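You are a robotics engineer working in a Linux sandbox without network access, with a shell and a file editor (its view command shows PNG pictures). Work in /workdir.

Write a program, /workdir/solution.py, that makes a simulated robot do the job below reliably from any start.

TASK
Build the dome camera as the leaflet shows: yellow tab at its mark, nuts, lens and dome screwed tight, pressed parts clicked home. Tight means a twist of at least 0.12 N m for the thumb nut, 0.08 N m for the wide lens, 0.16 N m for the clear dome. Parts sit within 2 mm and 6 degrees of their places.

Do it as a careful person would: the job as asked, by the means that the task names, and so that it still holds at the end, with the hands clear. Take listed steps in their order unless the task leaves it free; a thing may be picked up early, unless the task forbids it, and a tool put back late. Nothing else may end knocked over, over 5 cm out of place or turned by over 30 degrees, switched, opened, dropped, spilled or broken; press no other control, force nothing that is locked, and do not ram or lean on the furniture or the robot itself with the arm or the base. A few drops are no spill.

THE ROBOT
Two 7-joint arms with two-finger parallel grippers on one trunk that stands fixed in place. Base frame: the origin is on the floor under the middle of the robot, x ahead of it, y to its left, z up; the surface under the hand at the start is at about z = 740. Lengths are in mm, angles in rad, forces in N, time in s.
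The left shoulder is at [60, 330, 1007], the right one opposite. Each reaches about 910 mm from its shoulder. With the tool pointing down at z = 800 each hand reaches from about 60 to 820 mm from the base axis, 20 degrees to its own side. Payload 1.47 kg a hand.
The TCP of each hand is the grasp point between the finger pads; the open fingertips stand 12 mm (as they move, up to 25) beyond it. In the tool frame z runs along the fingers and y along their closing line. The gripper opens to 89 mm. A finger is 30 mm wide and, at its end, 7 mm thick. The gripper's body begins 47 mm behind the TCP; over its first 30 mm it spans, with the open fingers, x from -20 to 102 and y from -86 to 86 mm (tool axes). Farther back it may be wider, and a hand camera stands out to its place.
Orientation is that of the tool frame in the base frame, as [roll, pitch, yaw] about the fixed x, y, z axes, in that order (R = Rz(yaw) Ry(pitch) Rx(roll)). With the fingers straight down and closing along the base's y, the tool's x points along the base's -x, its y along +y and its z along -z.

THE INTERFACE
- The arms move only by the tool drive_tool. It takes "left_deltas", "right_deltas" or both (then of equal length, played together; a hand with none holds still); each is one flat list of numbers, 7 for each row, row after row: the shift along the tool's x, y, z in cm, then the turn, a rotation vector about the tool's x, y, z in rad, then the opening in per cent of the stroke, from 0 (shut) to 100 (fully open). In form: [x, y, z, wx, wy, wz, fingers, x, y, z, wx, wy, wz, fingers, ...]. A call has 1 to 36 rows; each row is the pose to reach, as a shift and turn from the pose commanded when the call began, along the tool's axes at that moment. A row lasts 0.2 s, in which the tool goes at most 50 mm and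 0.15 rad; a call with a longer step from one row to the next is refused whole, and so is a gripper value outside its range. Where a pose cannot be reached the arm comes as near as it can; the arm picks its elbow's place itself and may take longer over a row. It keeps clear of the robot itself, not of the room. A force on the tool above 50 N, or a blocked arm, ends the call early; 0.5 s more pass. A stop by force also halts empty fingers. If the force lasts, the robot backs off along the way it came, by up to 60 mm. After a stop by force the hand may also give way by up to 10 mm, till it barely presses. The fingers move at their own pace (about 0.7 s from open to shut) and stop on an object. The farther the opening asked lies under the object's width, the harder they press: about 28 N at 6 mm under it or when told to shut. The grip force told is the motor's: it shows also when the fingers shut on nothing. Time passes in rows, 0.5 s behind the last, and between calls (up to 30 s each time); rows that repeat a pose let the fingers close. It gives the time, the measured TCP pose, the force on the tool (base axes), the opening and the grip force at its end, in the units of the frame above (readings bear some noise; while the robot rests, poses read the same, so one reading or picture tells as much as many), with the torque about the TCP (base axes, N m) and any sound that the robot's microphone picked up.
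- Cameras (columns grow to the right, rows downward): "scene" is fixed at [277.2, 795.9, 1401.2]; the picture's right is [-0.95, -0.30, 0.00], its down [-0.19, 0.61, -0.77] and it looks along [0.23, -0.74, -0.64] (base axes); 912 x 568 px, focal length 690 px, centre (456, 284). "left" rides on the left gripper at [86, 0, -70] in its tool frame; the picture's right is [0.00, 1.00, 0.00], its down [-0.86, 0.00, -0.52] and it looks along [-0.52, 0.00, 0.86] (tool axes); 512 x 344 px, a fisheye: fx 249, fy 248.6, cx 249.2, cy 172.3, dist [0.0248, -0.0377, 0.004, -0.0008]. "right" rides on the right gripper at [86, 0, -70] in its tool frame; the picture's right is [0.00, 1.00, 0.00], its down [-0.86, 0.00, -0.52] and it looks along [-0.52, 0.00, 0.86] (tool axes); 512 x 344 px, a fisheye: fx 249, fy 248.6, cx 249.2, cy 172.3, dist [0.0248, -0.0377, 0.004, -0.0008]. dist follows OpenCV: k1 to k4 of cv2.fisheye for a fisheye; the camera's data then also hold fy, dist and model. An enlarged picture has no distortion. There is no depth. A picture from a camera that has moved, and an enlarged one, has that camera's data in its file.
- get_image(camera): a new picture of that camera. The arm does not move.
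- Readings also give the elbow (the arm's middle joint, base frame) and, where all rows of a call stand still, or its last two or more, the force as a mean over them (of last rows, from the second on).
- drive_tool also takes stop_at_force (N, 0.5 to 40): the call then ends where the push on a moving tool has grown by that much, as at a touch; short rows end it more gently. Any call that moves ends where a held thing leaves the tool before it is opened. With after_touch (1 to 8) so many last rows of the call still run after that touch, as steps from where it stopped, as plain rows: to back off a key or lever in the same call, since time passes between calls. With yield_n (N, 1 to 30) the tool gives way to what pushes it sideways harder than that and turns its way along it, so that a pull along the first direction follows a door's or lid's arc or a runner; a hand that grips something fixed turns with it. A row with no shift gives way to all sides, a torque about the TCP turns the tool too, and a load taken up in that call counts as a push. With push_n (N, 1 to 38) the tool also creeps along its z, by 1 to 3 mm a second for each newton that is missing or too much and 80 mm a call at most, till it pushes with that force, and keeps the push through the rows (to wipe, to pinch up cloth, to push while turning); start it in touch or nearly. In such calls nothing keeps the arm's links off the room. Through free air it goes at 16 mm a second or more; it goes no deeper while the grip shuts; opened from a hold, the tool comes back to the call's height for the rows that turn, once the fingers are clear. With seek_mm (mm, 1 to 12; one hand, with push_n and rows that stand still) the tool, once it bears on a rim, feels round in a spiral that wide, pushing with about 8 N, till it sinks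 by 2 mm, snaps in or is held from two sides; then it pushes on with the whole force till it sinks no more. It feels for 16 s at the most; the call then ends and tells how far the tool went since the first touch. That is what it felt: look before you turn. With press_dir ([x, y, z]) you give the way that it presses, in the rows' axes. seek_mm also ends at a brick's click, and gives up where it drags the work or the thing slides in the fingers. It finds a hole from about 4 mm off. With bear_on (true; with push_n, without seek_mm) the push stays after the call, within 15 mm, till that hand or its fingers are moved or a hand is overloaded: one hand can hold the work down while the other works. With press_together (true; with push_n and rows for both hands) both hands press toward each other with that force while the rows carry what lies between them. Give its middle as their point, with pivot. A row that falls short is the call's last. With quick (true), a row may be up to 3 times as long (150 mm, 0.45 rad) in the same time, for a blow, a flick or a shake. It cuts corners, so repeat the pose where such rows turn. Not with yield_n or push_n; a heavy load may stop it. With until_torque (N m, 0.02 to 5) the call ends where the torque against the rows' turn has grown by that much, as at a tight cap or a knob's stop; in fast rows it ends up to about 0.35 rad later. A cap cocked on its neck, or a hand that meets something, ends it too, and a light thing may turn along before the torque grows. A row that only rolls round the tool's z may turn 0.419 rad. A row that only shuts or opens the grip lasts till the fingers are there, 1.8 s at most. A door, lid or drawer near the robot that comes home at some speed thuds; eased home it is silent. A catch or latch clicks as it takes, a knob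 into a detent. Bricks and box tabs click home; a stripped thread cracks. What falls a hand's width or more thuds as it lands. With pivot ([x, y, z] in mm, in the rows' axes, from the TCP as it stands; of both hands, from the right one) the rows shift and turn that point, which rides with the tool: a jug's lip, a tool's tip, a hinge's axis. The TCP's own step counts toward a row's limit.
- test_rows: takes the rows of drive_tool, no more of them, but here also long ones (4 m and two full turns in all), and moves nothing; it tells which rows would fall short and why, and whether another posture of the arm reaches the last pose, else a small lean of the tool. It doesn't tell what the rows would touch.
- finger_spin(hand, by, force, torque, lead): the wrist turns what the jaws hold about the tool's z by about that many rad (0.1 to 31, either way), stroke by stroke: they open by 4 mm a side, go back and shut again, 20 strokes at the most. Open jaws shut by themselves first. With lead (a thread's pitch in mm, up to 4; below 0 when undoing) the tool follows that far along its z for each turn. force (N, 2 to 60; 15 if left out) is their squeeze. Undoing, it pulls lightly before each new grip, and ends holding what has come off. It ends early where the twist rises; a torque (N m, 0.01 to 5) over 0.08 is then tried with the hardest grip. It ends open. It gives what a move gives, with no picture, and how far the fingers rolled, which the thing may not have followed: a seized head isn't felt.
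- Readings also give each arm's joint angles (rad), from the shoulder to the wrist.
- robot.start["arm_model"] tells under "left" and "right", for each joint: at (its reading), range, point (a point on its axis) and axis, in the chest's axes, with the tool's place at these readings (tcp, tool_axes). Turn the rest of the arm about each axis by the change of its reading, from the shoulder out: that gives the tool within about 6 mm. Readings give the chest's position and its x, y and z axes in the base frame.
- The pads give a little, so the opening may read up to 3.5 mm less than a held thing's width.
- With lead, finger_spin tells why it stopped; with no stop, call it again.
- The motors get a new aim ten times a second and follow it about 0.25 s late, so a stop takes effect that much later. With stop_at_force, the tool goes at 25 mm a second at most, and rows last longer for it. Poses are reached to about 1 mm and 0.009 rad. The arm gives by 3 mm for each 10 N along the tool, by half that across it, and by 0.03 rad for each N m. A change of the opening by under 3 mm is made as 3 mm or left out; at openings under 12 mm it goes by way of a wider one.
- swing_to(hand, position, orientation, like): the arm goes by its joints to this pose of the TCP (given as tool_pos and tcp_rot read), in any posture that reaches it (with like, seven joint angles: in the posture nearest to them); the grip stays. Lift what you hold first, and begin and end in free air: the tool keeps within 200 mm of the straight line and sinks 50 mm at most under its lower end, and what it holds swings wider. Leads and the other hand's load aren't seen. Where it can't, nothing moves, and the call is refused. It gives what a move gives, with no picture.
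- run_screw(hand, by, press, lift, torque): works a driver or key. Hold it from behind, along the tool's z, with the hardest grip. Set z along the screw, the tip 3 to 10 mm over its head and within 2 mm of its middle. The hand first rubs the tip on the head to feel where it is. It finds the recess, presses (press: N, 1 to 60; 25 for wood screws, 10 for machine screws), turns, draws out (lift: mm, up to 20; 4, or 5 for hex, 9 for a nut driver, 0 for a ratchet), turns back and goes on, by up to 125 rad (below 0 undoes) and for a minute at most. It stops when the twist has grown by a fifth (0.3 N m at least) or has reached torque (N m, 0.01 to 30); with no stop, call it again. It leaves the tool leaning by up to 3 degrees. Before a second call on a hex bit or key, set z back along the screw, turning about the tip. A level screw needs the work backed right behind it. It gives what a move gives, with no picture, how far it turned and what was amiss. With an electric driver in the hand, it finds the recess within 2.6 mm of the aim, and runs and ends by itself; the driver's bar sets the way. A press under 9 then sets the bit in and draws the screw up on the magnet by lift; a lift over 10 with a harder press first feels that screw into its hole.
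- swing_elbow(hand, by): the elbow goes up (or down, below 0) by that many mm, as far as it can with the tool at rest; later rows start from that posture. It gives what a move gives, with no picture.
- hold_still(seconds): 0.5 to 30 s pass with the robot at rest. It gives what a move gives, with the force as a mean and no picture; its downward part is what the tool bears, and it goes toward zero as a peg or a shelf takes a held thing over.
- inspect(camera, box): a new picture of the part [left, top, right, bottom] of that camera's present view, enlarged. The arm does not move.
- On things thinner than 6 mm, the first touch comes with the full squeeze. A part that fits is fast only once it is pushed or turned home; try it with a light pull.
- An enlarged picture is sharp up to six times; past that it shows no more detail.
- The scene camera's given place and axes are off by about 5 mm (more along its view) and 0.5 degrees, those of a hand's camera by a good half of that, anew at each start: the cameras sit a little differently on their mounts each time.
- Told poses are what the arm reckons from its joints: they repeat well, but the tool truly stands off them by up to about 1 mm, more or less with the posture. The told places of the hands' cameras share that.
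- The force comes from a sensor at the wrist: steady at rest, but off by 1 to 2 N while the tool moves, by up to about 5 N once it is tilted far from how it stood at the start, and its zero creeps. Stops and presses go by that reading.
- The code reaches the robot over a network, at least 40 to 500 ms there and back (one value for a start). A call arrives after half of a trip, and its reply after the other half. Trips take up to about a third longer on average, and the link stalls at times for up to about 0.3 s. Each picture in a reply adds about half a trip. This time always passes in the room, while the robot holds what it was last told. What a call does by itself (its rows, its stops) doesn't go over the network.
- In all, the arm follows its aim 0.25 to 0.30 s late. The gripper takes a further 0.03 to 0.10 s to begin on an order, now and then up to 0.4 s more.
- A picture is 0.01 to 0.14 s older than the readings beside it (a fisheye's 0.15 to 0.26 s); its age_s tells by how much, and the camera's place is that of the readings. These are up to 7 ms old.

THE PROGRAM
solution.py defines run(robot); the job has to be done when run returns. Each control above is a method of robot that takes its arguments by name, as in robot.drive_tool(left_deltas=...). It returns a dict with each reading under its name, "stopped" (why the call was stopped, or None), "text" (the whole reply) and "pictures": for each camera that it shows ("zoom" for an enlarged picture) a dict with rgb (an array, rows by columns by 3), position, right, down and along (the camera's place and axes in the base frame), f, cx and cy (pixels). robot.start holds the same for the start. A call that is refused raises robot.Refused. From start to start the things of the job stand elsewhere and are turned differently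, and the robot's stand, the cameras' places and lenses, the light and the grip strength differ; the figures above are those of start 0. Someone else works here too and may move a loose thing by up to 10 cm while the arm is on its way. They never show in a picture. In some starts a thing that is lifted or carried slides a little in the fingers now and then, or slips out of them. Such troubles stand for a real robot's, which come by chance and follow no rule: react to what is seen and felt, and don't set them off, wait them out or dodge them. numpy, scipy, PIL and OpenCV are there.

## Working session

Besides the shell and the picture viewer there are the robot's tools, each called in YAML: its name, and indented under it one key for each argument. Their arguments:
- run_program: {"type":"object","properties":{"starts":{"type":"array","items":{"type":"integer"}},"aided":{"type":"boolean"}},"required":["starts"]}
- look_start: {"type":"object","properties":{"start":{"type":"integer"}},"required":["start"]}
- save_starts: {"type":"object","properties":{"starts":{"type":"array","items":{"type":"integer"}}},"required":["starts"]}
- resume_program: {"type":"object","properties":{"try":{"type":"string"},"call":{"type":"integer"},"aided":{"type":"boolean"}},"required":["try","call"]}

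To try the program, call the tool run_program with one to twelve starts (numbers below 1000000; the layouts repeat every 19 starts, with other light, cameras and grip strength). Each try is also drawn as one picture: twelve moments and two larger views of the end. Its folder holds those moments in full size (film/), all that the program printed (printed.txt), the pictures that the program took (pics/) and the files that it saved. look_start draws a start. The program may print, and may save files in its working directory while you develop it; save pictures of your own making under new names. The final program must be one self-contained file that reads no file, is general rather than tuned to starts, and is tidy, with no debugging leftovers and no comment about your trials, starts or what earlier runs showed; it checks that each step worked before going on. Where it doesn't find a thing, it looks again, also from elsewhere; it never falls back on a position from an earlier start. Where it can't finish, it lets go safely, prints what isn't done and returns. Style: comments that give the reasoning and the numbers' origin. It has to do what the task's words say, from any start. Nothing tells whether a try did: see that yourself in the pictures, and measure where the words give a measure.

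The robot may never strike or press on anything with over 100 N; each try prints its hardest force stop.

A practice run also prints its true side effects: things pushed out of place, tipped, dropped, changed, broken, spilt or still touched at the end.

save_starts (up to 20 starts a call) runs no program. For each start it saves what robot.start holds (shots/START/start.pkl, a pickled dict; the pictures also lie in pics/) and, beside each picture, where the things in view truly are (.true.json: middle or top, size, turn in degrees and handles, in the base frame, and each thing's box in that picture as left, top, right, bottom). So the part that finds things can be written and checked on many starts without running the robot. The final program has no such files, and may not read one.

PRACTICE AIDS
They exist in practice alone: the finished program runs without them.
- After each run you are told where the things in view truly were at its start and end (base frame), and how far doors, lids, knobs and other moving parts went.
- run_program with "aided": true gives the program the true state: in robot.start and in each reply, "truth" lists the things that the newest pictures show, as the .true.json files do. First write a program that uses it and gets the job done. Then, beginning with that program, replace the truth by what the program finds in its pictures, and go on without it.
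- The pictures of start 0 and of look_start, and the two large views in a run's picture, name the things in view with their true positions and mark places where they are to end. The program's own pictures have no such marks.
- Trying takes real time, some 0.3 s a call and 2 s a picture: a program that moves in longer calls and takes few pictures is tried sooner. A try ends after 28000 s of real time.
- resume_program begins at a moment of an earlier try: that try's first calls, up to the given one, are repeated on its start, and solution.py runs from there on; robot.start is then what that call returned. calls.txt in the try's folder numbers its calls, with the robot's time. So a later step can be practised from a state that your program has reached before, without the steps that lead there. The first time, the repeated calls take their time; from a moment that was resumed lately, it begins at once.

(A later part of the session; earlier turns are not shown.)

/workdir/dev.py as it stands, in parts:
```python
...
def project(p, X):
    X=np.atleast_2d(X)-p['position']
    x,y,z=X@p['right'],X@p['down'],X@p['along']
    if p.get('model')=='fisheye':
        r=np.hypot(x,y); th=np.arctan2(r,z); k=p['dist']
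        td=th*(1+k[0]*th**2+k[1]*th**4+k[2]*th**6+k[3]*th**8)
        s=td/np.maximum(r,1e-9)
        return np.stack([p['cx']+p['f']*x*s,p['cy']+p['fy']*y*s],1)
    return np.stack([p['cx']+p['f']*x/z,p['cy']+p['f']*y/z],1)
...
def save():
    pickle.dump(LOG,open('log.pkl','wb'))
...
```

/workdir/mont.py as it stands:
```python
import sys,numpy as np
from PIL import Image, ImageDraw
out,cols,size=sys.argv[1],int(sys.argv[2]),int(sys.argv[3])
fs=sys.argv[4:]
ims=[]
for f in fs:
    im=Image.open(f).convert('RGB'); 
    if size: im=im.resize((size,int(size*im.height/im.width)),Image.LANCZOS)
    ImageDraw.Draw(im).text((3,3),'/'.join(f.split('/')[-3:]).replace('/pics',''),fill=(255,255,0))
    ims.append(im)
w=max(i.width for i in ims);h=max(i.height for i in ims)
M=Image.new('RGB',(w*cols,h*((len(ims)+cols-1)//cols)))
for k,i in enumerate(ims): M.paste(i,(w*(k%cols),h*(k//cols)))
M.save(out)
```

```bash
cd /workdir; d=$(ls -d runs/* | tail -1); ls $d; head -62 $d/printed.txt | cut -c1-230
```

```text
calls.txt
film
film.png
log.pkl
pics
printed.txt
solution.py
/workdir/runs/006_start0 True
arrive 4.3 [524.3  42.3 900.1] [3.141, -0.001, -3.141] F [0.1 0.1 0.3] T [0.   0.01 0.  ] gap 88.7 0.0 | None []
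  0 5.1 [523.8  42.3 899.9] [-3.14, 0.0, -3.141] F [-0.2  0.1 -0.1] T [-0.01 -0.03  0.01] gap 88.7 0.1 | None []
  1 6.0 [524.1  41.3 899.8] [-3.14, 0.0, -3.141] F [-0.2 -0.2  0.1] T [ 0.03 -0.02  0.  ] gap 88.7 0.1 | None []
  2 6.8 [523.8  42.1 899.9] [-3.14, 0.0, -3.141] F [ 0.2 -0.1  0.1] T [0.02 0.03 0.  ] gap 88.7 0.1 | None []
  0 7.9 [524.2  41.9 840.1] [3.136, -0.002, 3.14] F [ 0.1 -0.2  0.3] T [0.03 0.01 0.  ] gap 88.7 0.0 | None []
  1 8.8 [523.9  42.4 839.8] [-3.138, 0.0, -3.141] F [-0.2  0.   0.1] T [ 0.   -0.04  0.  ] gap 88.7 0.1 | None []
  2 9.6 [524.   42.4 839.9] [-3.138, 0.0, -3.141] F [-0.4  0.1  0.1] T [-0.01 -0.06  0.  ] gap 88.7 0.0 | None []
  0 11.9 [523.9  42.1 840.3] [3.14, 0.002, -2.087] F [-0.3 -0.1 -0.2] T [ 0.02 -0.04  0.  ] gap 88.7 0.3 | None []
  1 12.7 [523.8  41.7 840.2] [3.14, 0.002, -2.098] F [0.1 0.  0.1] T [0.   0.01 0.  ] gap 88.7 0.0 | None []
  2 13.6 [523.7  41.6 840.3] [3.14, 0.002, -2.091] F [0.  0.1 0.1] T [-0.01  0.   -0.01] gap 88.7 0.0 | None []
  0 15.9 [524.2  42.6 839.8] [3.14, -0.002, -1.044] F [-0.2 -0.1  0.3] T [ 0.03 -0.02  0.  ] gap 88.7 0.1 | None []
  1 16.7 [523.5  41.4 839.8] [-3.135, -0.003, -1.037] F [-0.2  0.1  0.1] T [-0.01 -0.02  0.  ] gap 88.7 0.1 | None []
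  2 17.5 [524.6  41.8 839.7] [3.14, -0.002, -1.047] F [ 0.  -0.1  0. ] T [0.02 0.01 0.  ] gap 88.7 0.0 | None []
  0 19.9 [523.7  42.1 840.2] [3.14, 0.005, -0.039] F [0.4 0.3 0. ] T [-0.04  0.06  0.  ] gap 88.7 0.1 | None []
  1 20.7 [523.8  42.3 840.2] [-3.14, -0.004, -0.04] F [-0.1 -0.2  0.1] T [ 0.03 -0.01  0.  ] gap 88.7 0.0 | None []
  2 21.5 [523.9  42.3 840.1] [-3.14, -0.004, -0.04] F [-0.1 -0.3 -0.1] T [ 0.05 -0.01  0.  ] gap 88.7 0.1 | None []
  0 22.6 [524.8  42.1 899.7] [3.14, 0.003, -0.04] F [ 0.3 -0.3 -0.3] T [0.03 0.05 0.  ] gap 88.7 0.1 | None []
  1 23.4 [523.9  41.7 899.7] [3.142, 0.005, -0.04] F [-0.1  0.2 -0.2] T [-0.02 -0.02  0.01] gap 88.7 0.1 | None []
  2 24.3 [523.7  41.8 900.6] [-3.14, -0.003, -0.049] F [ 0.   0.  -0.1] T [0.   0.02 0.  ] gap 88.7 0.1 | None []
  0 27.2 [524.3  41.9 900.1] [-3.14, 0.0, -1.539] F [-0.3  0.1  0. ] T [-0.02 -0.04  0.  ] gap 88.7 0.0 | None []
  1 28.0 [524.3  42.1 899.6] [-3.14, 0.0, -1.538] F [-0.2  0.2 -0.1] T [-0.02 -0.02  0.  ] gap 88.7 0.0 | None []
  2 28.8 [524.2  41.9 899.6] [3.135, -0.002, -1.546] F [-0.3  0.   0.1] T [ 0.   -0.03  0.  ] gap 88.7 0.1 | None []
  0 30.2 [523.8  42.6 800.4] [-3.14, 0.0, -1.544] F [ 0.4 -0.1  0.3] T [0.03 0.06 0.  ] gap 88.7 0.0 | None []
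  1 31.0 [524.   41.6 800.3] [-3.14, 0.0, -1.544] F [-0.1  0.   0.1] T [ 0.01 -0.01  0.  ] gap 88.7 0.1 | None []
  2 31.8 [523.7  42.5 799.2] [-3.14, 0.0, -1.536] F [-0.2 -0.1 -0.1] T [ 0.02 -0.03  0.01] gap 88.7 0.1 | None []
  0 34.9 [524.7  41.8 800.7] [3.14, -0.002, -3.141] F [0.2 0.1 0.2] T [-0.01  0.03  0.  ] gap 88.7 0.1 | None []
  1 35.7 [523.2  42.1 799.5] [3.14, -0.002, 3.14] F [0.  0.  0.1] T [0. 0. 0.] gap 88.7 0.2 | None []
  2 36.6 [524.6  41.6 800.8] [3.14, -0.002, 3.14] F [0.  0.  0.2] T [ 0.    0.   -0.01] gap 88.7 0.1 | None []
grip 41.6 [400.5  99.3 829.9] [3.135, -0.002, 3.14] F [0.1 0.  0.1] T [0.   0.03 0.  ] gap 88.7 0.1 | None []
grip 43.1 [400.6  99.3 829.9] [3.135, -0.002, 3.14] F [0.1 0.  0.4] T [0.   0.02 0.  ] gap 60.0 0.1 | None []
grip 44.2 [400.6  99.3 829.9] [3.135, -0.002, 3.14] F [0.1 0.1 0.2] T [-0.01  0.01  0.  ] gap 40.1 0.0 | None []
grip 45.4 [400.6  99.3 829.9] [3.135, -0.002, 3.14] F [0.  0.2 0.2] T [-0.03  0.01  0.  ] gap 19.9 0.1 | None []
grip 46.5 [400.6  99.3 829.9] [3.135, -0.002, 3.14] F [0.  0.  0.3] T [0.01 0.02 0.  ] gap 10.1 0.1 | None []
grip 47.6 [400.6  99.3 829.9] [3.135, -0.002, 3.14] F [0.2 0.1 0.3] T [-0.02  0.03  0.  ] gap 0.0 22.5 | None []
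touch 54.0 [399.4  99.9 765.2] [-3.14, 0.0, -3.141] F [ 0.1 -0.1  0.5] T [-0.04  0.01  0.  ] gap 0.0 22.9 | stopped in row 7 (left hand): the force on the tool changed by as much as was asked; the commanded pose now lies on the ro
   still 55.1 [399.3 100.1 765.2] [-3.14, 0.0, -3.141] F [0.  0.2 0.3] T [-0.03 -0.01  0.  ] gap 0.0 22.3 | None []
touch 61.3 [400.6 100.2 766.1] [-3.138, 0.002, 3.141] F [ 0.  -0.1  0.1] T [0.01 0.01 0.01] gap 14.1 0.0 | stopped in row 7 (left hand): the force on the tool changed by as much as was asked; the commanded pose now lies on the row
   still 62.4 [400.5 100.3 766.1] [-3.138, 0.003, 3.141] F [ 0.3 -0.1  0.1] T [0.   0.03 0.01] gap 14.1 0.0 | None []
touch 68.0 [400.  100.2 765.9] [-3.138, 0.003, 3.141] F [0.  0.1 0.3] T [-0.02  0.01  0.01] gap 30.0 0.1 | stopped in row 7 (left hand): the force on the tool changed by as much as was asked; the commanded pose now lies on the row
   still 69.0 [399.9 100.3 765.9] [-3.138, 0.003, 3.141] F [0.  0.2 0.2] T [-0.03  0.    0.01] gap 30.0 0.0 | None []
touch 75.5 [400.3  99.3 763.9] [-3.138, 0.004, -3.141] F [ 0.1 -0.1  0.5] T [0.02 0.04 0.01] gap 50.0 0.1 | stopped in row 8 (left hand): the force on the tool changed by as much as was asked; the commanded pose now lies on the ro
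   still 76.6 [400.2  99.3 764. ] [-3.136, 0.004, -3.141] F [0.2 0.1 0.3] T [-0.02  0.03  0.01] gap 50.0 0.2 | None []
touch 81.1 [400.3 100.4 759.7] [-3.142, -0.007, -3.142] F [0.1 0.4 0.7] T [-0.03  0.01  0.01] gap 69.9 0.0 | stopped in row 10 (left hand): the force on the tool changed by as much as was asked; the commanded pose now lies on the 
   still 82.2 [400.3 100.3 759.8] [-3.142, -0.007, -3.142] F [0.2 0.7 0.7] T [-0.05  0.    0.02] gap 69.9 0.1 | None []
touch 89.6 [400.4 100.1 753.3] [3.141, -0.007, -3.14] F [0.1 0.7 0.7] T [-0.07  0.01  0.01] gap 88.7 0.1 | stopped in row 13 (left hand): the force on the tool changed by as much as was asked; the commanded pose now lies on the ro
   still 90.7 [400.4 100.  753.3] [3.141, -0.007, -3.14] F [0.3 0.5 0.4] T [-0.06  0.04  0.01] gap 88.7 0.0 | None []
arrive 98.1 [524.8  41.2 900.5] [-3.142, 0.0, -3.142] F [ 0.   0.  -0.2] T [0.01 0.   0.  ] gap 88.7 0.1 | None []
  0 99.1 [524.7  42.4 899.4] [-3.142, 0.0, -3.142] F [ 0.   0.  -0.2] T [0.01 0.02 0.  ] gap 88.7 0.0 | None []
  1 100.8 [523.6  41.8 900.5] [-3.142, 0.0, -3.142] F [ 0.1 -0.1 -0.2] T [ 0.02  0.01 -0.01] gap 88.7 0.1 | None []
  2 101.7 [524.6  42.3 899.3] [-3.142, 0.002, -3.142] F [ 0.3  0.  -0.2] T [ 0.01  0.05 -0.01] gap 88.7 0.0 | None []
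  0 102.9 [523.3  42.1 839.5] [-3.14, -0.002, -3.141] F [-0.1 -0.5 -0.1] T [0.06 0.   0.  ] gap 88.7 0.1 | None []
  1 103.9 [523.6  41.9 840.2] [-3.139, -0.002, -3.141] F [-0.1 -0.3 -0.3] T [0.04 0.   0.  ] gap 88.7 0.0 | None []
  2 104.7 [524.6  42.2 840.2] [-3.139, -0.002, -3.141] F [ 0.2  0.  -0.1] T [0.01 0.03 0.  ] gap 88.7 0.0 | None []
  0 107.0 [524.6  41.4 840. ] [3.14, 0.001, 2.086] F [ 0.1 -0.1 -0.3] T [0.01 0.03 0.  ] gap 88.7 0.0 | None []
  1 107.9 [523.2  42.6 840.1] [3.14, 0.002, 2.098] F [ 0.1  0.  -0.2] T [0.01 0.01 0.  ] gap 88.7 0.1 | None []
  2 108.7 [524.4  41.6 840.1] [3.138, -0.007, 2.089] F [ 0.2  0.  -0.3] T [0.   0.03 0.  ] gap 88.7 0.0 | None []
  0 111.0 [524.   42.2 839.7] [3.136, 0.003, 1.04] F [ 0.  -0.1 -0.3] T [0.01 0.   0.  ] gap 88.7 0.0 | None []
  1 111.9 [524.2  42.1 839.7] [-3.14, -0.003, 1.042] F [ 0.   0.  -0.4] T [0.   0.01 0.  ] gap 88.7 0.1 | None []
  2 112.7 [523.1  42.5 841.2] [-3.14, -0.003, 1.042] F [ 0.2  0.  -0.5] T [0.01 0.03 0.01] gap 88.7 0.1 | None []
  0 115.0 [524.7  41.6 839.4] [3.138, 0.004, 0.038] F [ 0.1  0.  -0.3] T [ 0.01  0.01 -0.01] gap 88.7 0.1 | None []
  1 115.9 [523.8  41.4 839.6] [3.138, 0.003, 0.042] F [ 0.1 -0.1 -0.3] T [ 0.01  0.03 -0.01] gap 88.7 0.2 | None []
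```

```bash
cd /workdir; d=runs/006_start0; fs=($(ls $d/pics/*zoom.png)); python3 mont.py tmp/m.png 3 400 ${fs[@]:0:9};python3 mont.py tmp/m2.png 3 512 ${fs[@]:9:6}; cat $d/calls.txt | tail -3
```

```text
194 192.9 s drive_tool
195 193.7 s drive_tool
196 195.1 s drive_tool
```

View /workdir/tmp/m.png

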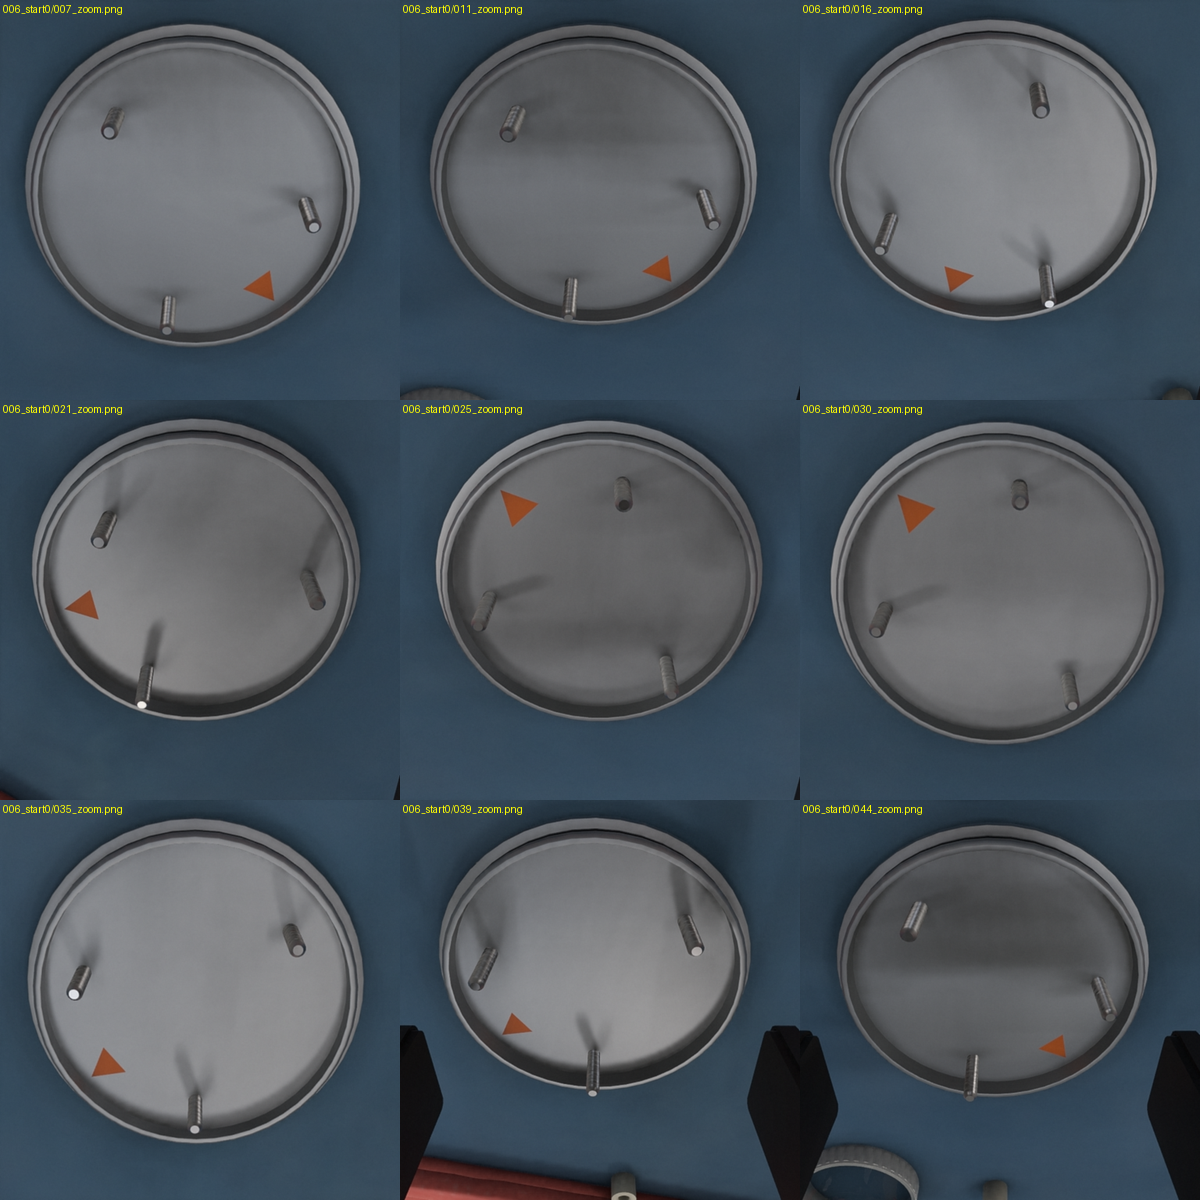

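View /workdir/tmp/m2.png

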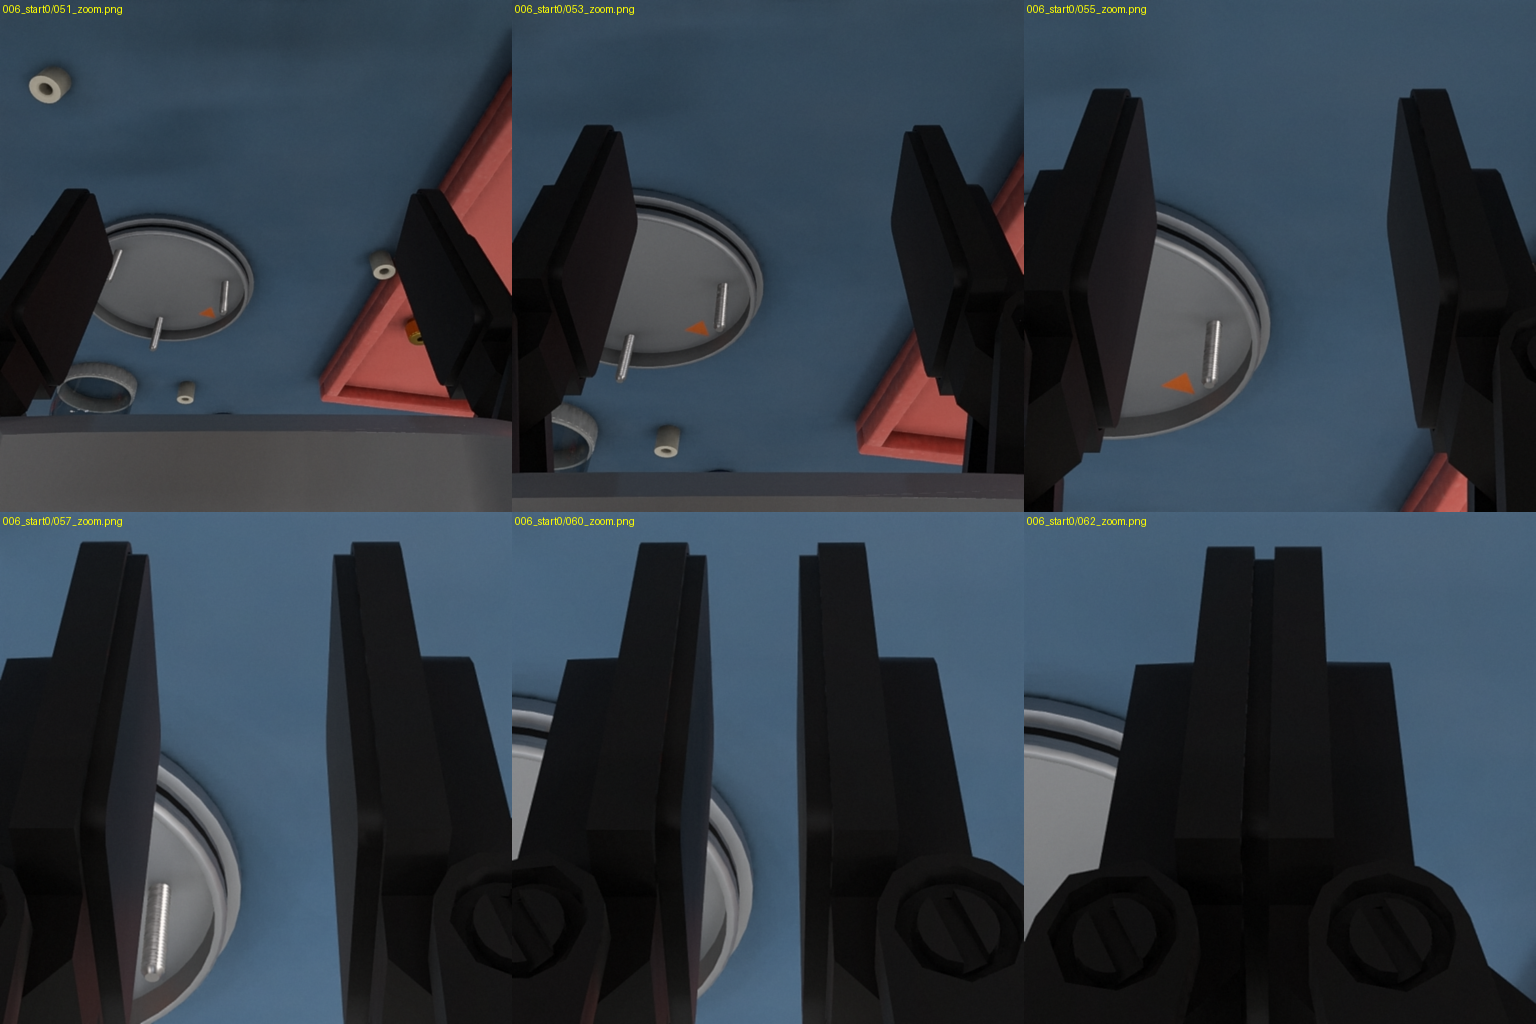

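```bash
cd /workdir; cat > tools.py <<'EOF'
import numpy as np, cv2, json, pickle, glob
from PIL import Image
from scipy.optimize import least_squares
from scipy.spatial.transform import Rotation as Rot
np.set_printoptions(precision=2, suppress=True, linewidth=160)
def loadpic(f):
    f=f.replace('.png','')
    p=json.load(open(f+'.json')); p={k:(np.array(v) if isinstance(v,list) else v) for k,v in p.items()}
    p['rgb']=np.array(Image.open(f+'.png').convert('RGB')); return p
def axes(p): return np.stack([p['right'],p['down'],p['along']],1)
def corr(p,c):
    A=axes(p); q=dict(p); q['position']=p['position']+A@c[:3]
    A=A@Rot.from_rotvec(c[3:6]).as_matrix(); q['right'],q['down'],q['along']=A.T; return q
def proj(p,X):
    Y=(np.atleast_2d(X)-p['position'])@axes(p)
    return np.stack([p['cx']+p['f']*Y[:,0]/Y[:,2],p['cy']+p['f']*Y[:,1]/Y[:,2]],1)
def ray(p,uv):
    uv=np.atleast_2d(uv)
    return p['along']+np.outer((uv[:,0]-p['cx'])/p['f'],p['right'])+np.outer((uv[:,1]-p['cy'])/p['f'],p['down'])
def onplane(p,uv,z):
    d=ray(p,uv); return p['position']+d*((z-p['position'][2])/d[:,2])[:,None]
def ortho(p,c,z,half,res):
    g=np.arange(-half,half+res/2,res)
    X=np.stack(np.broadcast_arrays(c[0]+g[None,:],c[1]-g[:,None],z),-1)
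    uv=proj(p,X.reshape(-1,3)).reshape(len(g),len(g),2).astype(np.float32)
    return cv2.remap(p['rgb'],uv[...,0],uv[...,1],cv2.INTER_CUBIC)
def circ(c,r,z,n=200,a=None):
    a=np.linspace(0,2*np.pi,n) if a is None else a
    return np.stack([c[0]+r*np.cos(a),c[1]+r*np.sin(a),z+0*a],1)
def overlay(p,curves,s=2,gamma=0.7):
    im=cv2.resize((255*(p['rgb']/255.)**gamma).astype(np.uint8),None,fx=s,fy=s,interpolation=cv2.INTER_CUBIC)
    cols=[(255,255,0),(0,255,255),(255,0,255),(0,255,0),(255,128,0),(255,255,255)]
    for k,X in enumerate(curves):
        for u in (proj(p,X)+0.5)*s-0.5:
            cv2.circle(im,(int(u[0]*16),int(u[1]*16)),12,cols[k%6],-1,cv2.LINE_AA,4)
    return im
def grid(ims,cols):
    h=max(i.shape[0] for i in ims);w=max(i.shape[1] for i in ims)
    M=np.zeros((h*((len(ims)+cols-1)//cols),w*cols,3),np.uint8)
    for k,i in enumerate(ims):
        if i.ndim==2: i=np.dstack([i]*3)
        M[h*(k//cols):h*(k//cols)+i.shape[0],w*(k%cols):w*(k%cols)+i.shape[1]]=i
    return M
def show(im,f='tmp/m.png'): Image.fromarray(im).save('/workdir/'+f)
EOF
cat > t1.py <<'EOF'
from tools import *
L=pickle.load(open('runs/006_start0/log.pkl','rb'))
def tri(p):
    im=p['rgb'].astype(np.float32)
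    o=(im[...,0]-im[...,2])/(im.sum(2)+30)
    m=(o>0.2).astype(np.uint8)
    n,lab,st,cen=cv2.connectedComponentsWithStats(m)
    c=proj(p,[524,42,743])[0]
    k=min([k for k in range(1,n) if st[k,4]>100],key=lambda k:np.linalg.norm(cen[k]-c))
    x,y,w,h=st[k,:4]
    sub=(im[...,0]-im[...,2])[y-6:y+h+6,x-6:x+w+6]
    sub=cv2.resize(sub,None,fx=8,fy=8,interpolation=cv2.INTER_CUBIC)
    th=(np.percentile(sub,95)+np.percentile(sub,20))/2
    pts=np.argwhere(sub>th)[:,::-1].astype(np.float32)
    _,t=cv2.minEnclosingTriangle(cv2.convexHull(pts))
    t=(t[:,0]+0.5)/8-0.5+[x-6,y-6]
    W=onplane(p,t,743); a=np.argsort(np.angle((W[:,0]-W[:,0].mean()+1j*(W[:,1]-W[:,1].mean()))*np.exp(-0.7j)))
    cen=(pts.mean(0)+0.5)/8-0.5+[x-6,y-6]
    return t[a]
for hand in ['left','right']:
    V=[l['pic'] for l in L if l['tag']=='base' and l['hand']==hand]
    T=[tri(p) for p in V]
    def res(x):
        X=np.c_[x[6:12].reshape(3,2),[743]*3]
        return np.concatenate([((proj(corr(p,x),X)-t)*np.linalg.norm(X[0]-p['position'])/p['f']).ravel() for p,t in zip(V,T)]+[x[:3]*0.01,x[3:6]*5])
    x0=np.r_[np.zeros(6),onplane(V[0],T[0],743)[:,:2].ravel()]
    r=least_squares(res,x0); print(hand,r.x[:3],np.degrees(r.x[3:6]),r.x[6:].reshape(3,2)-[524,42]); print(r.fun[:-6].reshape(-1,6))
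    np.save(f'tmp/cal0_{hand}.npy',r.x[:6])
    if hand=='left':
        c=[524,42]
        show(grid([overlay(corr(V[i],r.x),[circ(c,56,740,60),circ(c,56,743,60),circ(c,53,750,60),circ(c,51,743,60)]) for i in (7,1)],2))
EOF
python3 t1.py
```

```text
left [-1.24  1.21  2.52] [ 0.08  1.38 -2.09] [[32.34 18.96]
 [36.54 30.57]
 [24.47 27.95]]
[[ 0.07 -0.06  0.02 -0.1   0.07 -0.02]
 [ 0.11  0.01  0.1  -0.03  0.09  0.04]
 [ 0.09 -0.04  0.09 -0.02  0.14 -0.03]
 [ 0.11  0.09  0.    0.12  0.11  0.09]
 [-0.02  0.05 -0.02  0.02  0.01  0.02]
 [ 0.32  0.01  0.35  0.05  0.31  0.02]
 [-0.38 -0.01 -0.38 -0.01 -0.33  0.06]
 [-0.23  0.15 -0.28  0.32 -0.21  0.21]
 [ 0.02 -0.32 -0.08 -0.36 -0.1  -0.26]]
right [-5.75  1.22  5.46] [-0.    1.47 -1.58] [[31.11 19.38]
 [35.36 31.1 ]
 [23.22 28.46]]
[[-0.17 -0.24 -0.07 -0.22 -0.07 -0.29]
 [-0.02  0.11 -0.03  0.08  0.03  0.01]
 [ 0.07  0.15  0.1   0.13  0.1   0.19]
 [-0.33 -0.03 -0.33  0.03 -0.3  -0.03]
 [ 0.1   0.03  0.13  0.04  0.12 -0.  ]
 [-0.08 -0.19 -0.15 -0.28 -0.11 -0.15]
 [ 0.21  0.36  0.25  0.33  0.23  0.34]
 [-0.12 -0.27 -0.19 -0.12 -0.03 -0.07]
 [ 0.22  0.03  0.21  0.03  0.24  0.02]]
```

View /workdir/tmp/m.png

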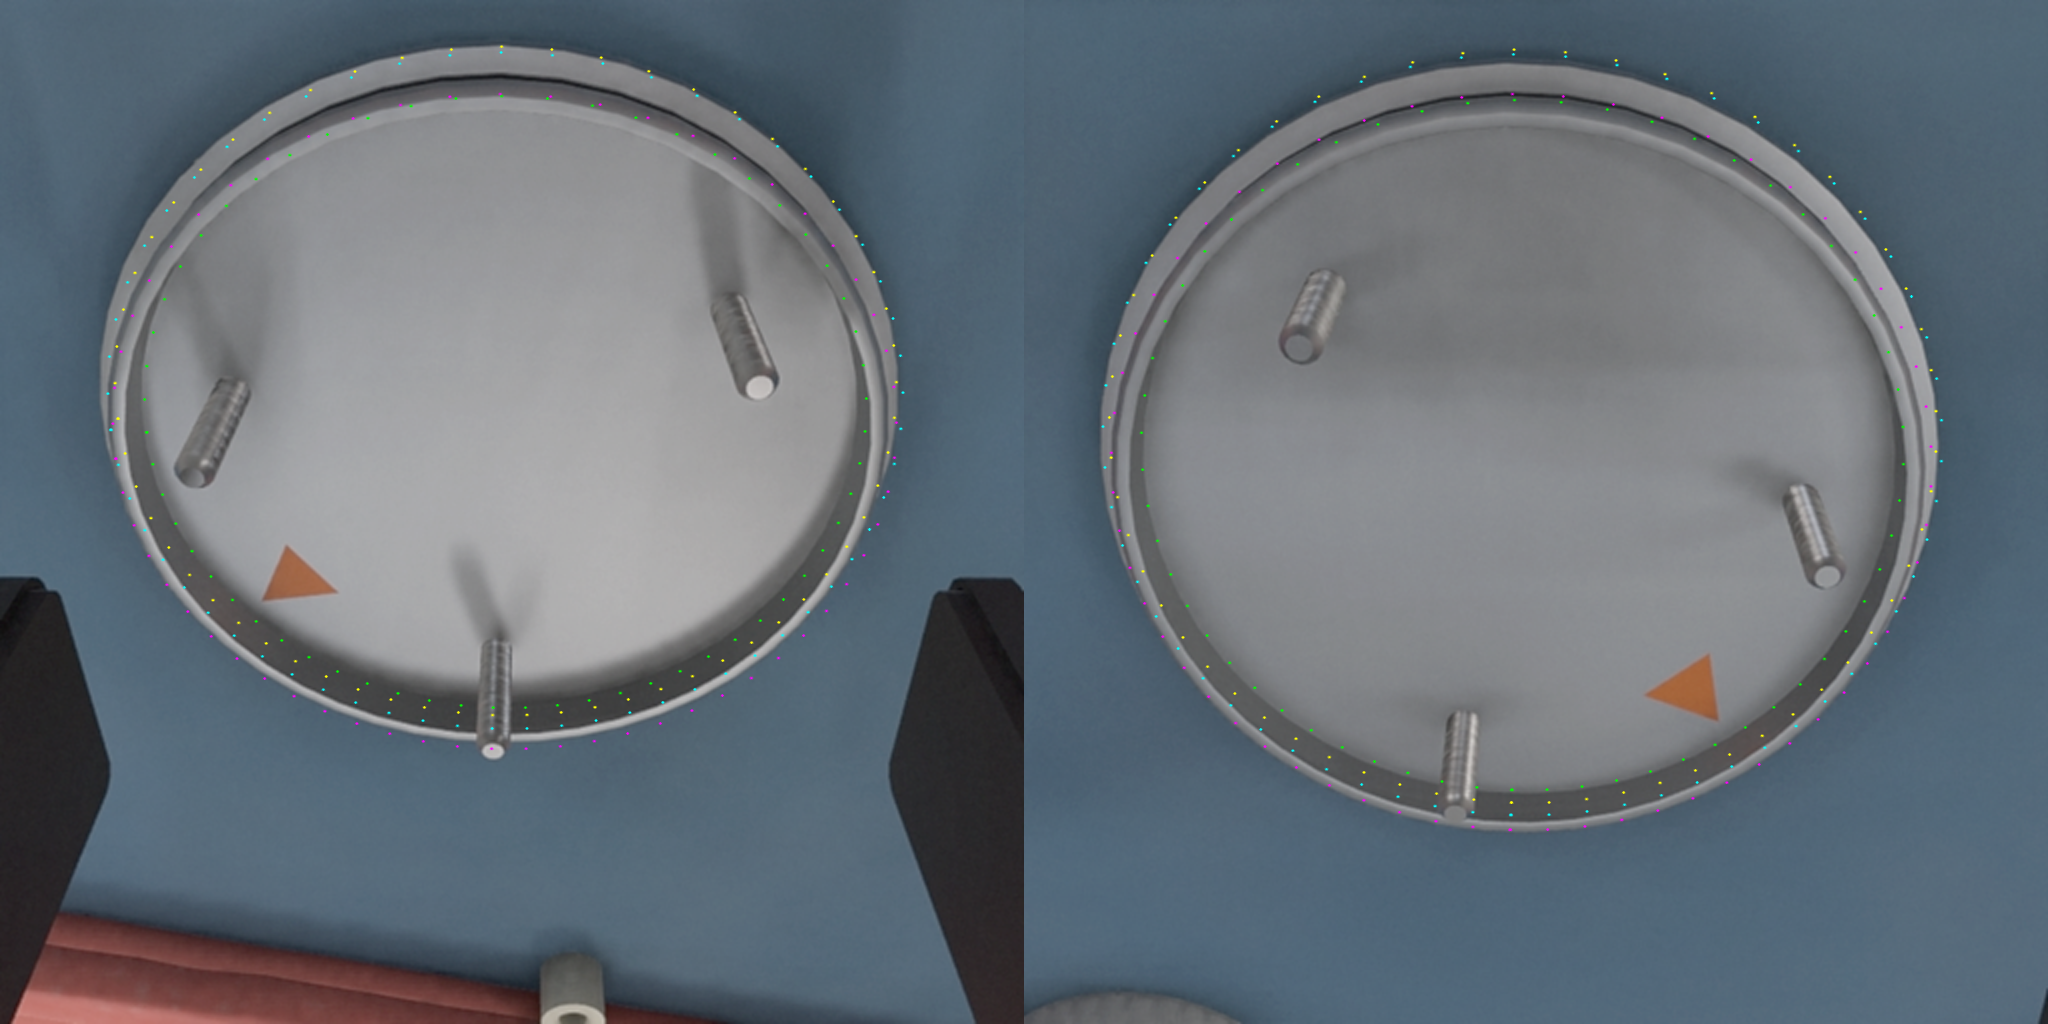

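```bash
cd /workdir; cat >> tools.py <<'EOF'
from scipy.ndimage import map_coordinates, gaussian_filter1d
def find_edges(p,X,X2,w,pol=0,chan=None,blur=1.0):
    """X points, X2 points a little to the outer side; returns measured px, normals, strength"""
    key='_b%.1f'%blur
    if key not in p: p[key]=cv2.GaussianBlur(p['rgb'].astype(np.float32),(0,0),blur)
    im=p[key]
    u=proj(p,X); t=proj(p,X2[0])-u; t/=np.linalg.norm(t,axis=1)[:,None]
    n=np.c_[t[:,1],-t[:,0]]; o=proj(p,X2[1])-u; n*=np.sign((n*o).sum(1))[:,None]
    s=np.arange(-w-1,w+1.01,0.5)
    P=(u[:,None]+n[:,None]*s[None,:,None]).astype(np.float32)
    v=cv2.remap(im,P[...,0],P[...,1],cv2.INTER_CUBIC,borderMode=cv2.BORDER_REPLICATE)
    g=(v[:,2:]-v[:,:-2])
    m=np.linalg.norm(g,axis=2) if pol==0 else pol*g.sum(2)/1.73
    k=np.argmax(m[:,1:-1],1)+1; i=np.arange(len(k))
    a,b,c=m[i,k-1],m[i,k],m[i,k+1]
    ok=(b>=a)&(b>=c)&(b>1.5)&(u>3).all(1)&(u[:,0]<im.shape[1]-4)&(u[:,1]<im.shape[0]-4)
    d=s[1:-1][k]+0.5*np.clip(0.5*(a-c)/np.minimum(a-2*b+c,-1e-6),-1,1)
    return u+n*d[:,None],n,b*ok
def circ_edges(p,c,r,z,a0,a1,wmm,pol,n=90,up=False):
    az=np.arctan2(p['position'][1]-c[1],p['position'][0]-c[0])
    a=az+np.radians(np.linspace(a0,a1,n))
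    X=circ(c,r,z,a=a); sc=p['f']/((X.mean(0)-p['position'])@p['along'])
    u,nn,b=find_edges(p,X,(circ(c,r,z,a=a+0.01),circ(c,r+0.1,z,a=a)),wmm*sc,pol)
    k=b>0
    return a[k],u[k],nn[k],sc
EOF
cat > t2.py <<'EOF'
exec(open('t1.py').read().split('for hand in')[0])
extra=[loadpic('runs/005_start0/pics/%03d_zoom'%i) for i in (3,6,8)]
E=[(56,3,-85,85,-1),(52.2,9,130,230,-1),(51,9,125,235,1),(51,9,-40,40,-1)][:3]
for hand in ['right','left']:
    V=[l['pic'] for l in L if l['tag']=='base' and l['hand']==hand]+(extra if hand=='right' else [])
    T=[tri(p) for p in V]
    x=np.r_[np.zeros(6),524,42,onplane(V[0],T[0],743)[:,:2].ravel(),np.array([e[:2] for e in E]).ravel()]
    def rt(x):
        X=np.c_[x[8:14].reshape(3,2),[743]*3]
        return [((proj(corr(p,x),X)-t)*np.linalg.norm(X[0]-p['position'])/p['f']).ravel() for p,t in zip(V,T)]
    pri=lambda x:[x[:3]*0.03,x[3:6]*20]
    x=least_squares(lambda x:np.concatenate(rt(x)+pri(x)+[x[6:8]-[524,42]]),x).x
    for w in [2,1.5,1,0.7,0.6]:
        M=[]
        for p in V:
            q=corr(p,x)
            M.append([circ_edges(q,x[6:8],x[14+2*j],740+x[15+2*j],e[2],e[3],w,e[4],40) for j,e in enumerate(E)])
        def rc(x):
            return [[((proj(corr(p,x),circ(x[6:8],x[14+2*j],740+x[15+2*j],a=a))-u)*n).sum(1)/sc for j,(a,u,n,sc) in enumerate(m)] for p,m in zip(V,M)]
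        r=least_squares(lambda x:np.concatenate(rt(x)+pri(x)+[0.5*b for a in rc(x) for b in a]),x,loss='soft_l1',f_scale=0.15); x=r.x
    print(hand,x[:3],np.degrees(x[3:6]),x[6:8],x[8:14].reshape(3,2)-x[6:8],x[14:])
    for a,b in zip(rt(x),rc(x)): print(a,[ '%.2f/%.2f'%(np.median(c),np.std(c)) for c in b])
    np.save(f'tmp/cal0_{hand}.npy',x[:6])
    if hand=='right':
        c=x[6:8]
        show(grid([overlay(corr(V[i],x),[circ(c,x[14+2*j],740+x[15+2*j],80) for j in range(len(E))]) for i in (7,11)],2))
EOF
python3 t2.py
```

```text
right [0.29 1.43 5.95] [ 0.05 -0.67  1.57] [523.6   42.11] [[32.46 17.04]
 [37.44 28.41]
 [25.21 26.58]] [56.09  3.57 51.39 10.87 50.35 10.25]
[-0.03 -0.54  0.07 -0.53  0.06 -0.59] ['0.47/0.15', '-0.42/0.09', '-0.38/0.08']
[-0.07 -0.15 -0.05 -0.17 -0.01 -0.24] ['0.11/0.07', '0.04/0.14', '0.01/0.06']
[-0.03  0.   -0.01 -0.03 -0.02  0.03] ['-0.01/0.08', '0.15/0.10', '0.05/0.06']
[-0.46 -0.19 -0.49 -0.13 -0.43 -0.2 ] ['-0.02/0.32', '-0.15/0.14', '-0.13/0.20']
[ 0.15 -0.12  0.2  -0.09  0.19 -0.16] ['-0.18/0.09', '-0.06/0.12', '-0.00/0.06']
[ 0.12 -0.27  0.08 -0.33  0.11 -0.25] ['0.14/0.07', '-0.01/0.08', '0.15/0.05']
[0.2  0.23 0.21 0.21 0.22 0.21] ['-0.09/0.17', '0.25/0.14', '0.31/0.09']
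[-0.37 -0.37 -0.48 -0.25 -0.32 -0.2 ] ['-0.24/0.07', '-0.25/0.10', '-0.39/0.07']
[ 0.1  -0.15  0.13 -0.14  0.13 -0.17] ['0.02/0.17', '0.23/0.12', '0.18/0.14']
[0.92 2.17 1.07 2.25 1.12 2.1 ] ['-0.12/0.29', '0.11/0.26', '-0.12/0.22']
[-0.32  0.15 -0.4   0.19 -0.31  0.14] ['-0.21/0.19', '0.43/0.16', '0.37/0.13']
[ 0.05 -0.81 -0.15 -0.86 -0.13 -0.88] ['0.22/0.25', '-0.12/0.22', '-0.08/0.25']
left [0.1  1.49 3.24] [ 0.17  0.89 -1.17] [525.2   41.69] [[31.37 18.61]
 [35.77 30.1 ]
 [23.7  27.71]] [55.82  2.89 51.89  9.57 50.37  9.54]
[-0.01 -0.06 -0.06 -0.11 -0.01 -0.03] ['-0.07/0.04', '-0.03/0.10', '-0.09/0.04']
[ 0.1   0.03  0.1  -0.01  0.09  0.05] ['-0.06/0.09', '0.08/0.11', '0.03/0.06']
[ 0.07 -0.03  0.06  0.01  0.12 -0.02] ['-0.02/0.06', '-0.07/0.09', '-0.05/0.03']
[0.12 0.03 0.   0.09 0.11 0.05] ['0.04/0.08', '-0.02/0.10', '0.01/0.05']
[ 0.04 -0.03  0.02 -0.06  0.05 -0.05] ['0.13/0.07', '0.06/0.07', '0.07/0.04']
[ 0.33 -0.01  0.37  0.04  0.33 -0.  ] ['0.04/0.24', '0.08/0.09', '0.11/0.14']
[-0.42 -0.03 -0.42 -0.02 -0.38  0.05] ['0.02/0.30', '-0.12/0.20', '-0.01/0.22']
[-0.27  0.19 -0.33  0.39 -0.23  0.26] ['-0.16/0.18', '0.21/0.17', '0.26/0.16']
[ 0.06 -0.25 -0.02 -0.28 -0.04 -0.21] ['0.05/0.07', '-0.22/0.09', '-0.23/0.04']
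```

```bash
cd /workdir; python3 - <<'EOF'
from tools import *
np.set_printoptions(precision=3)
L=pickle.load(open('runs/006_start0/log.pkl','rb'))
for l in L:
    if l['tag']=='base':
        p=l['pic']
        print(l['hand'],np.array(l['q']),l['R'].T@(p['position']-l['p']),l['R'].T@p['along'],p['f'],p['cx'],p['cy'],l['box'],p['age_s'])
EOF
```

```text
left [ 1.014  0.356 -0.517  1.833  0.208  1.005 -2.73 ] [ 85.599   1.039 -70.302] [-0.517 -0.001  0.856] 898.9 260.8 427.6 [183, 64, 313, 195] 0.167
left [ 1.014  0.45  -0.508  1.894  0.284  0.867 -2.78 ] [ 85.699   0.999 -70.204] [-0.517  0.     0.856] 683.6 262.9 298.8 [162, 74, 332, 244] 0.168
left [ 1.162  0.499 -0.679  1.881  0.393  0.901 -1.798] [ 85.083  -0.189 -70.571] [-0.516  0.001  0.857] 684.5 262.9 297.3 [162, 75, 332, 244] 0.186
left [ 1.321  0.588 -0.88   1.868  0.557  0.949 -0.86 ] [ 85.98  -1.35 -70.23] [-0.517  0.002  0.856] 684.5 259.6 295.6 [163, 75, 333, 245] 0.171
left [ 1.452  0.7   -1.059  1.857  0.716  1.023  0.051] [ 87.025  -0.781 -70.351] [-0.518  0.001  0.855] 684.5 259.6 297.3 [163, 75, 333, 244] 0.179
left [ 1.508  0.625 -1.155  1.801  0.627  1.14   0.094] [ 87.084  -0.768 -70.338] [-0.517  0.001  0.856] 898.9 260.8 429.3 [183, 64, 313, 194] 0.17
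left [ 1.3    0.463 -0.866  1.812  0.405  1.059 -1.265] [ 85.396  -0.724 -70.136] [-0.517  0.001  0.856] 898.1 265.1 427.4 [182, 64, 312, 195] 0.19
left [ 1.229  0.618 -0.75   1.899  0.555  0.843 -1.349] [ 85.553  -0.136 -70.2  ] [-0.516  0.     0.856] 521.1 262.0 204.8 [142, 86, 352, 296] 0.195
left [ 0.986  0.525 -0.471  1.902  0.326  0.791 -2.806] [ 85.542   0.876 -70.328] [-0.516 -0.     0.856] 529.4 259.2 210.0 [144, 85, 352, 293] 0.183
right [ 0.838  0.487 -0.199  1.593  0.105  1.072 -2.531] [ 86.96    0.193 -70.074] [-0.515 -0.001  0.857] 893.1 258.7 422.5 [183, 65, 314, 196] 0.186
right [ 0.819  0.56  -0.173  1.653  0.112  0.941 -2.536] [ 87.04    0.37  -70.127] [-0.517 -0.     0.856] 689.4 258.2 294.2 [164, 76, 333, 245] 0.198
right [ 0.974  0.578 -0.365  1.662  0.251  0.942 -1.573] [ 87.07   -0.573 -70.295] [-0.518  0.     0.856] 689.4 261.5 292.8 [163, 76, 332, 246] 0.186
right [ 1.124  0.618 -0.55   1.655  0.377  0.974 -0.6  ] [ 85.732  -0.627 -70.242] [-0.517  0.001  0.856] 693.9 253.2 294.3 [166, 76, 334, 245] 0.181
right [ 1.255  0.681 -0.724  1.644  0.51   1.011  0.325] [ 85.553  -0.665 -70.173] [-0.517  0.002  0.856] 689.4 254.9 294.1 [165, 76, 334, 245] 0.196
right [ 1.278  0.613 -0.784  1.578  0.469  1.147  0.346] [ 85.17   -0.508 -70.254] [-0.518  0.001  0.855] 900.6 256.5 425.5 [184, 65, 314, 195] 0.177
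right [ 1.072  0.529 -0.499  1.588  0.276  1.096 -1.042] [ 86.501  -1.087 -70.199] [-0.517 -0.001  0.856] 900.6 260.8 423.9 [183, 65, 313, 196] 0.184
right [ 1.056  0.665 -0.456  1.686  0.365  0.869 -1.089] [ 86.761  -0.923 -70.973] [-0.517 -0.     0.856] 521.4 260.5 196.6 [143, 89, 352, 299] 0.196
right [ 0.81   0.613 -0.157  1.695  0.119  0.84  -2.541] [ 87.251   0.351 -70.037] [-0.517  0.     0.856] 530.0 257.8 200.2 [145, 89, 352, 296] 0.197
```

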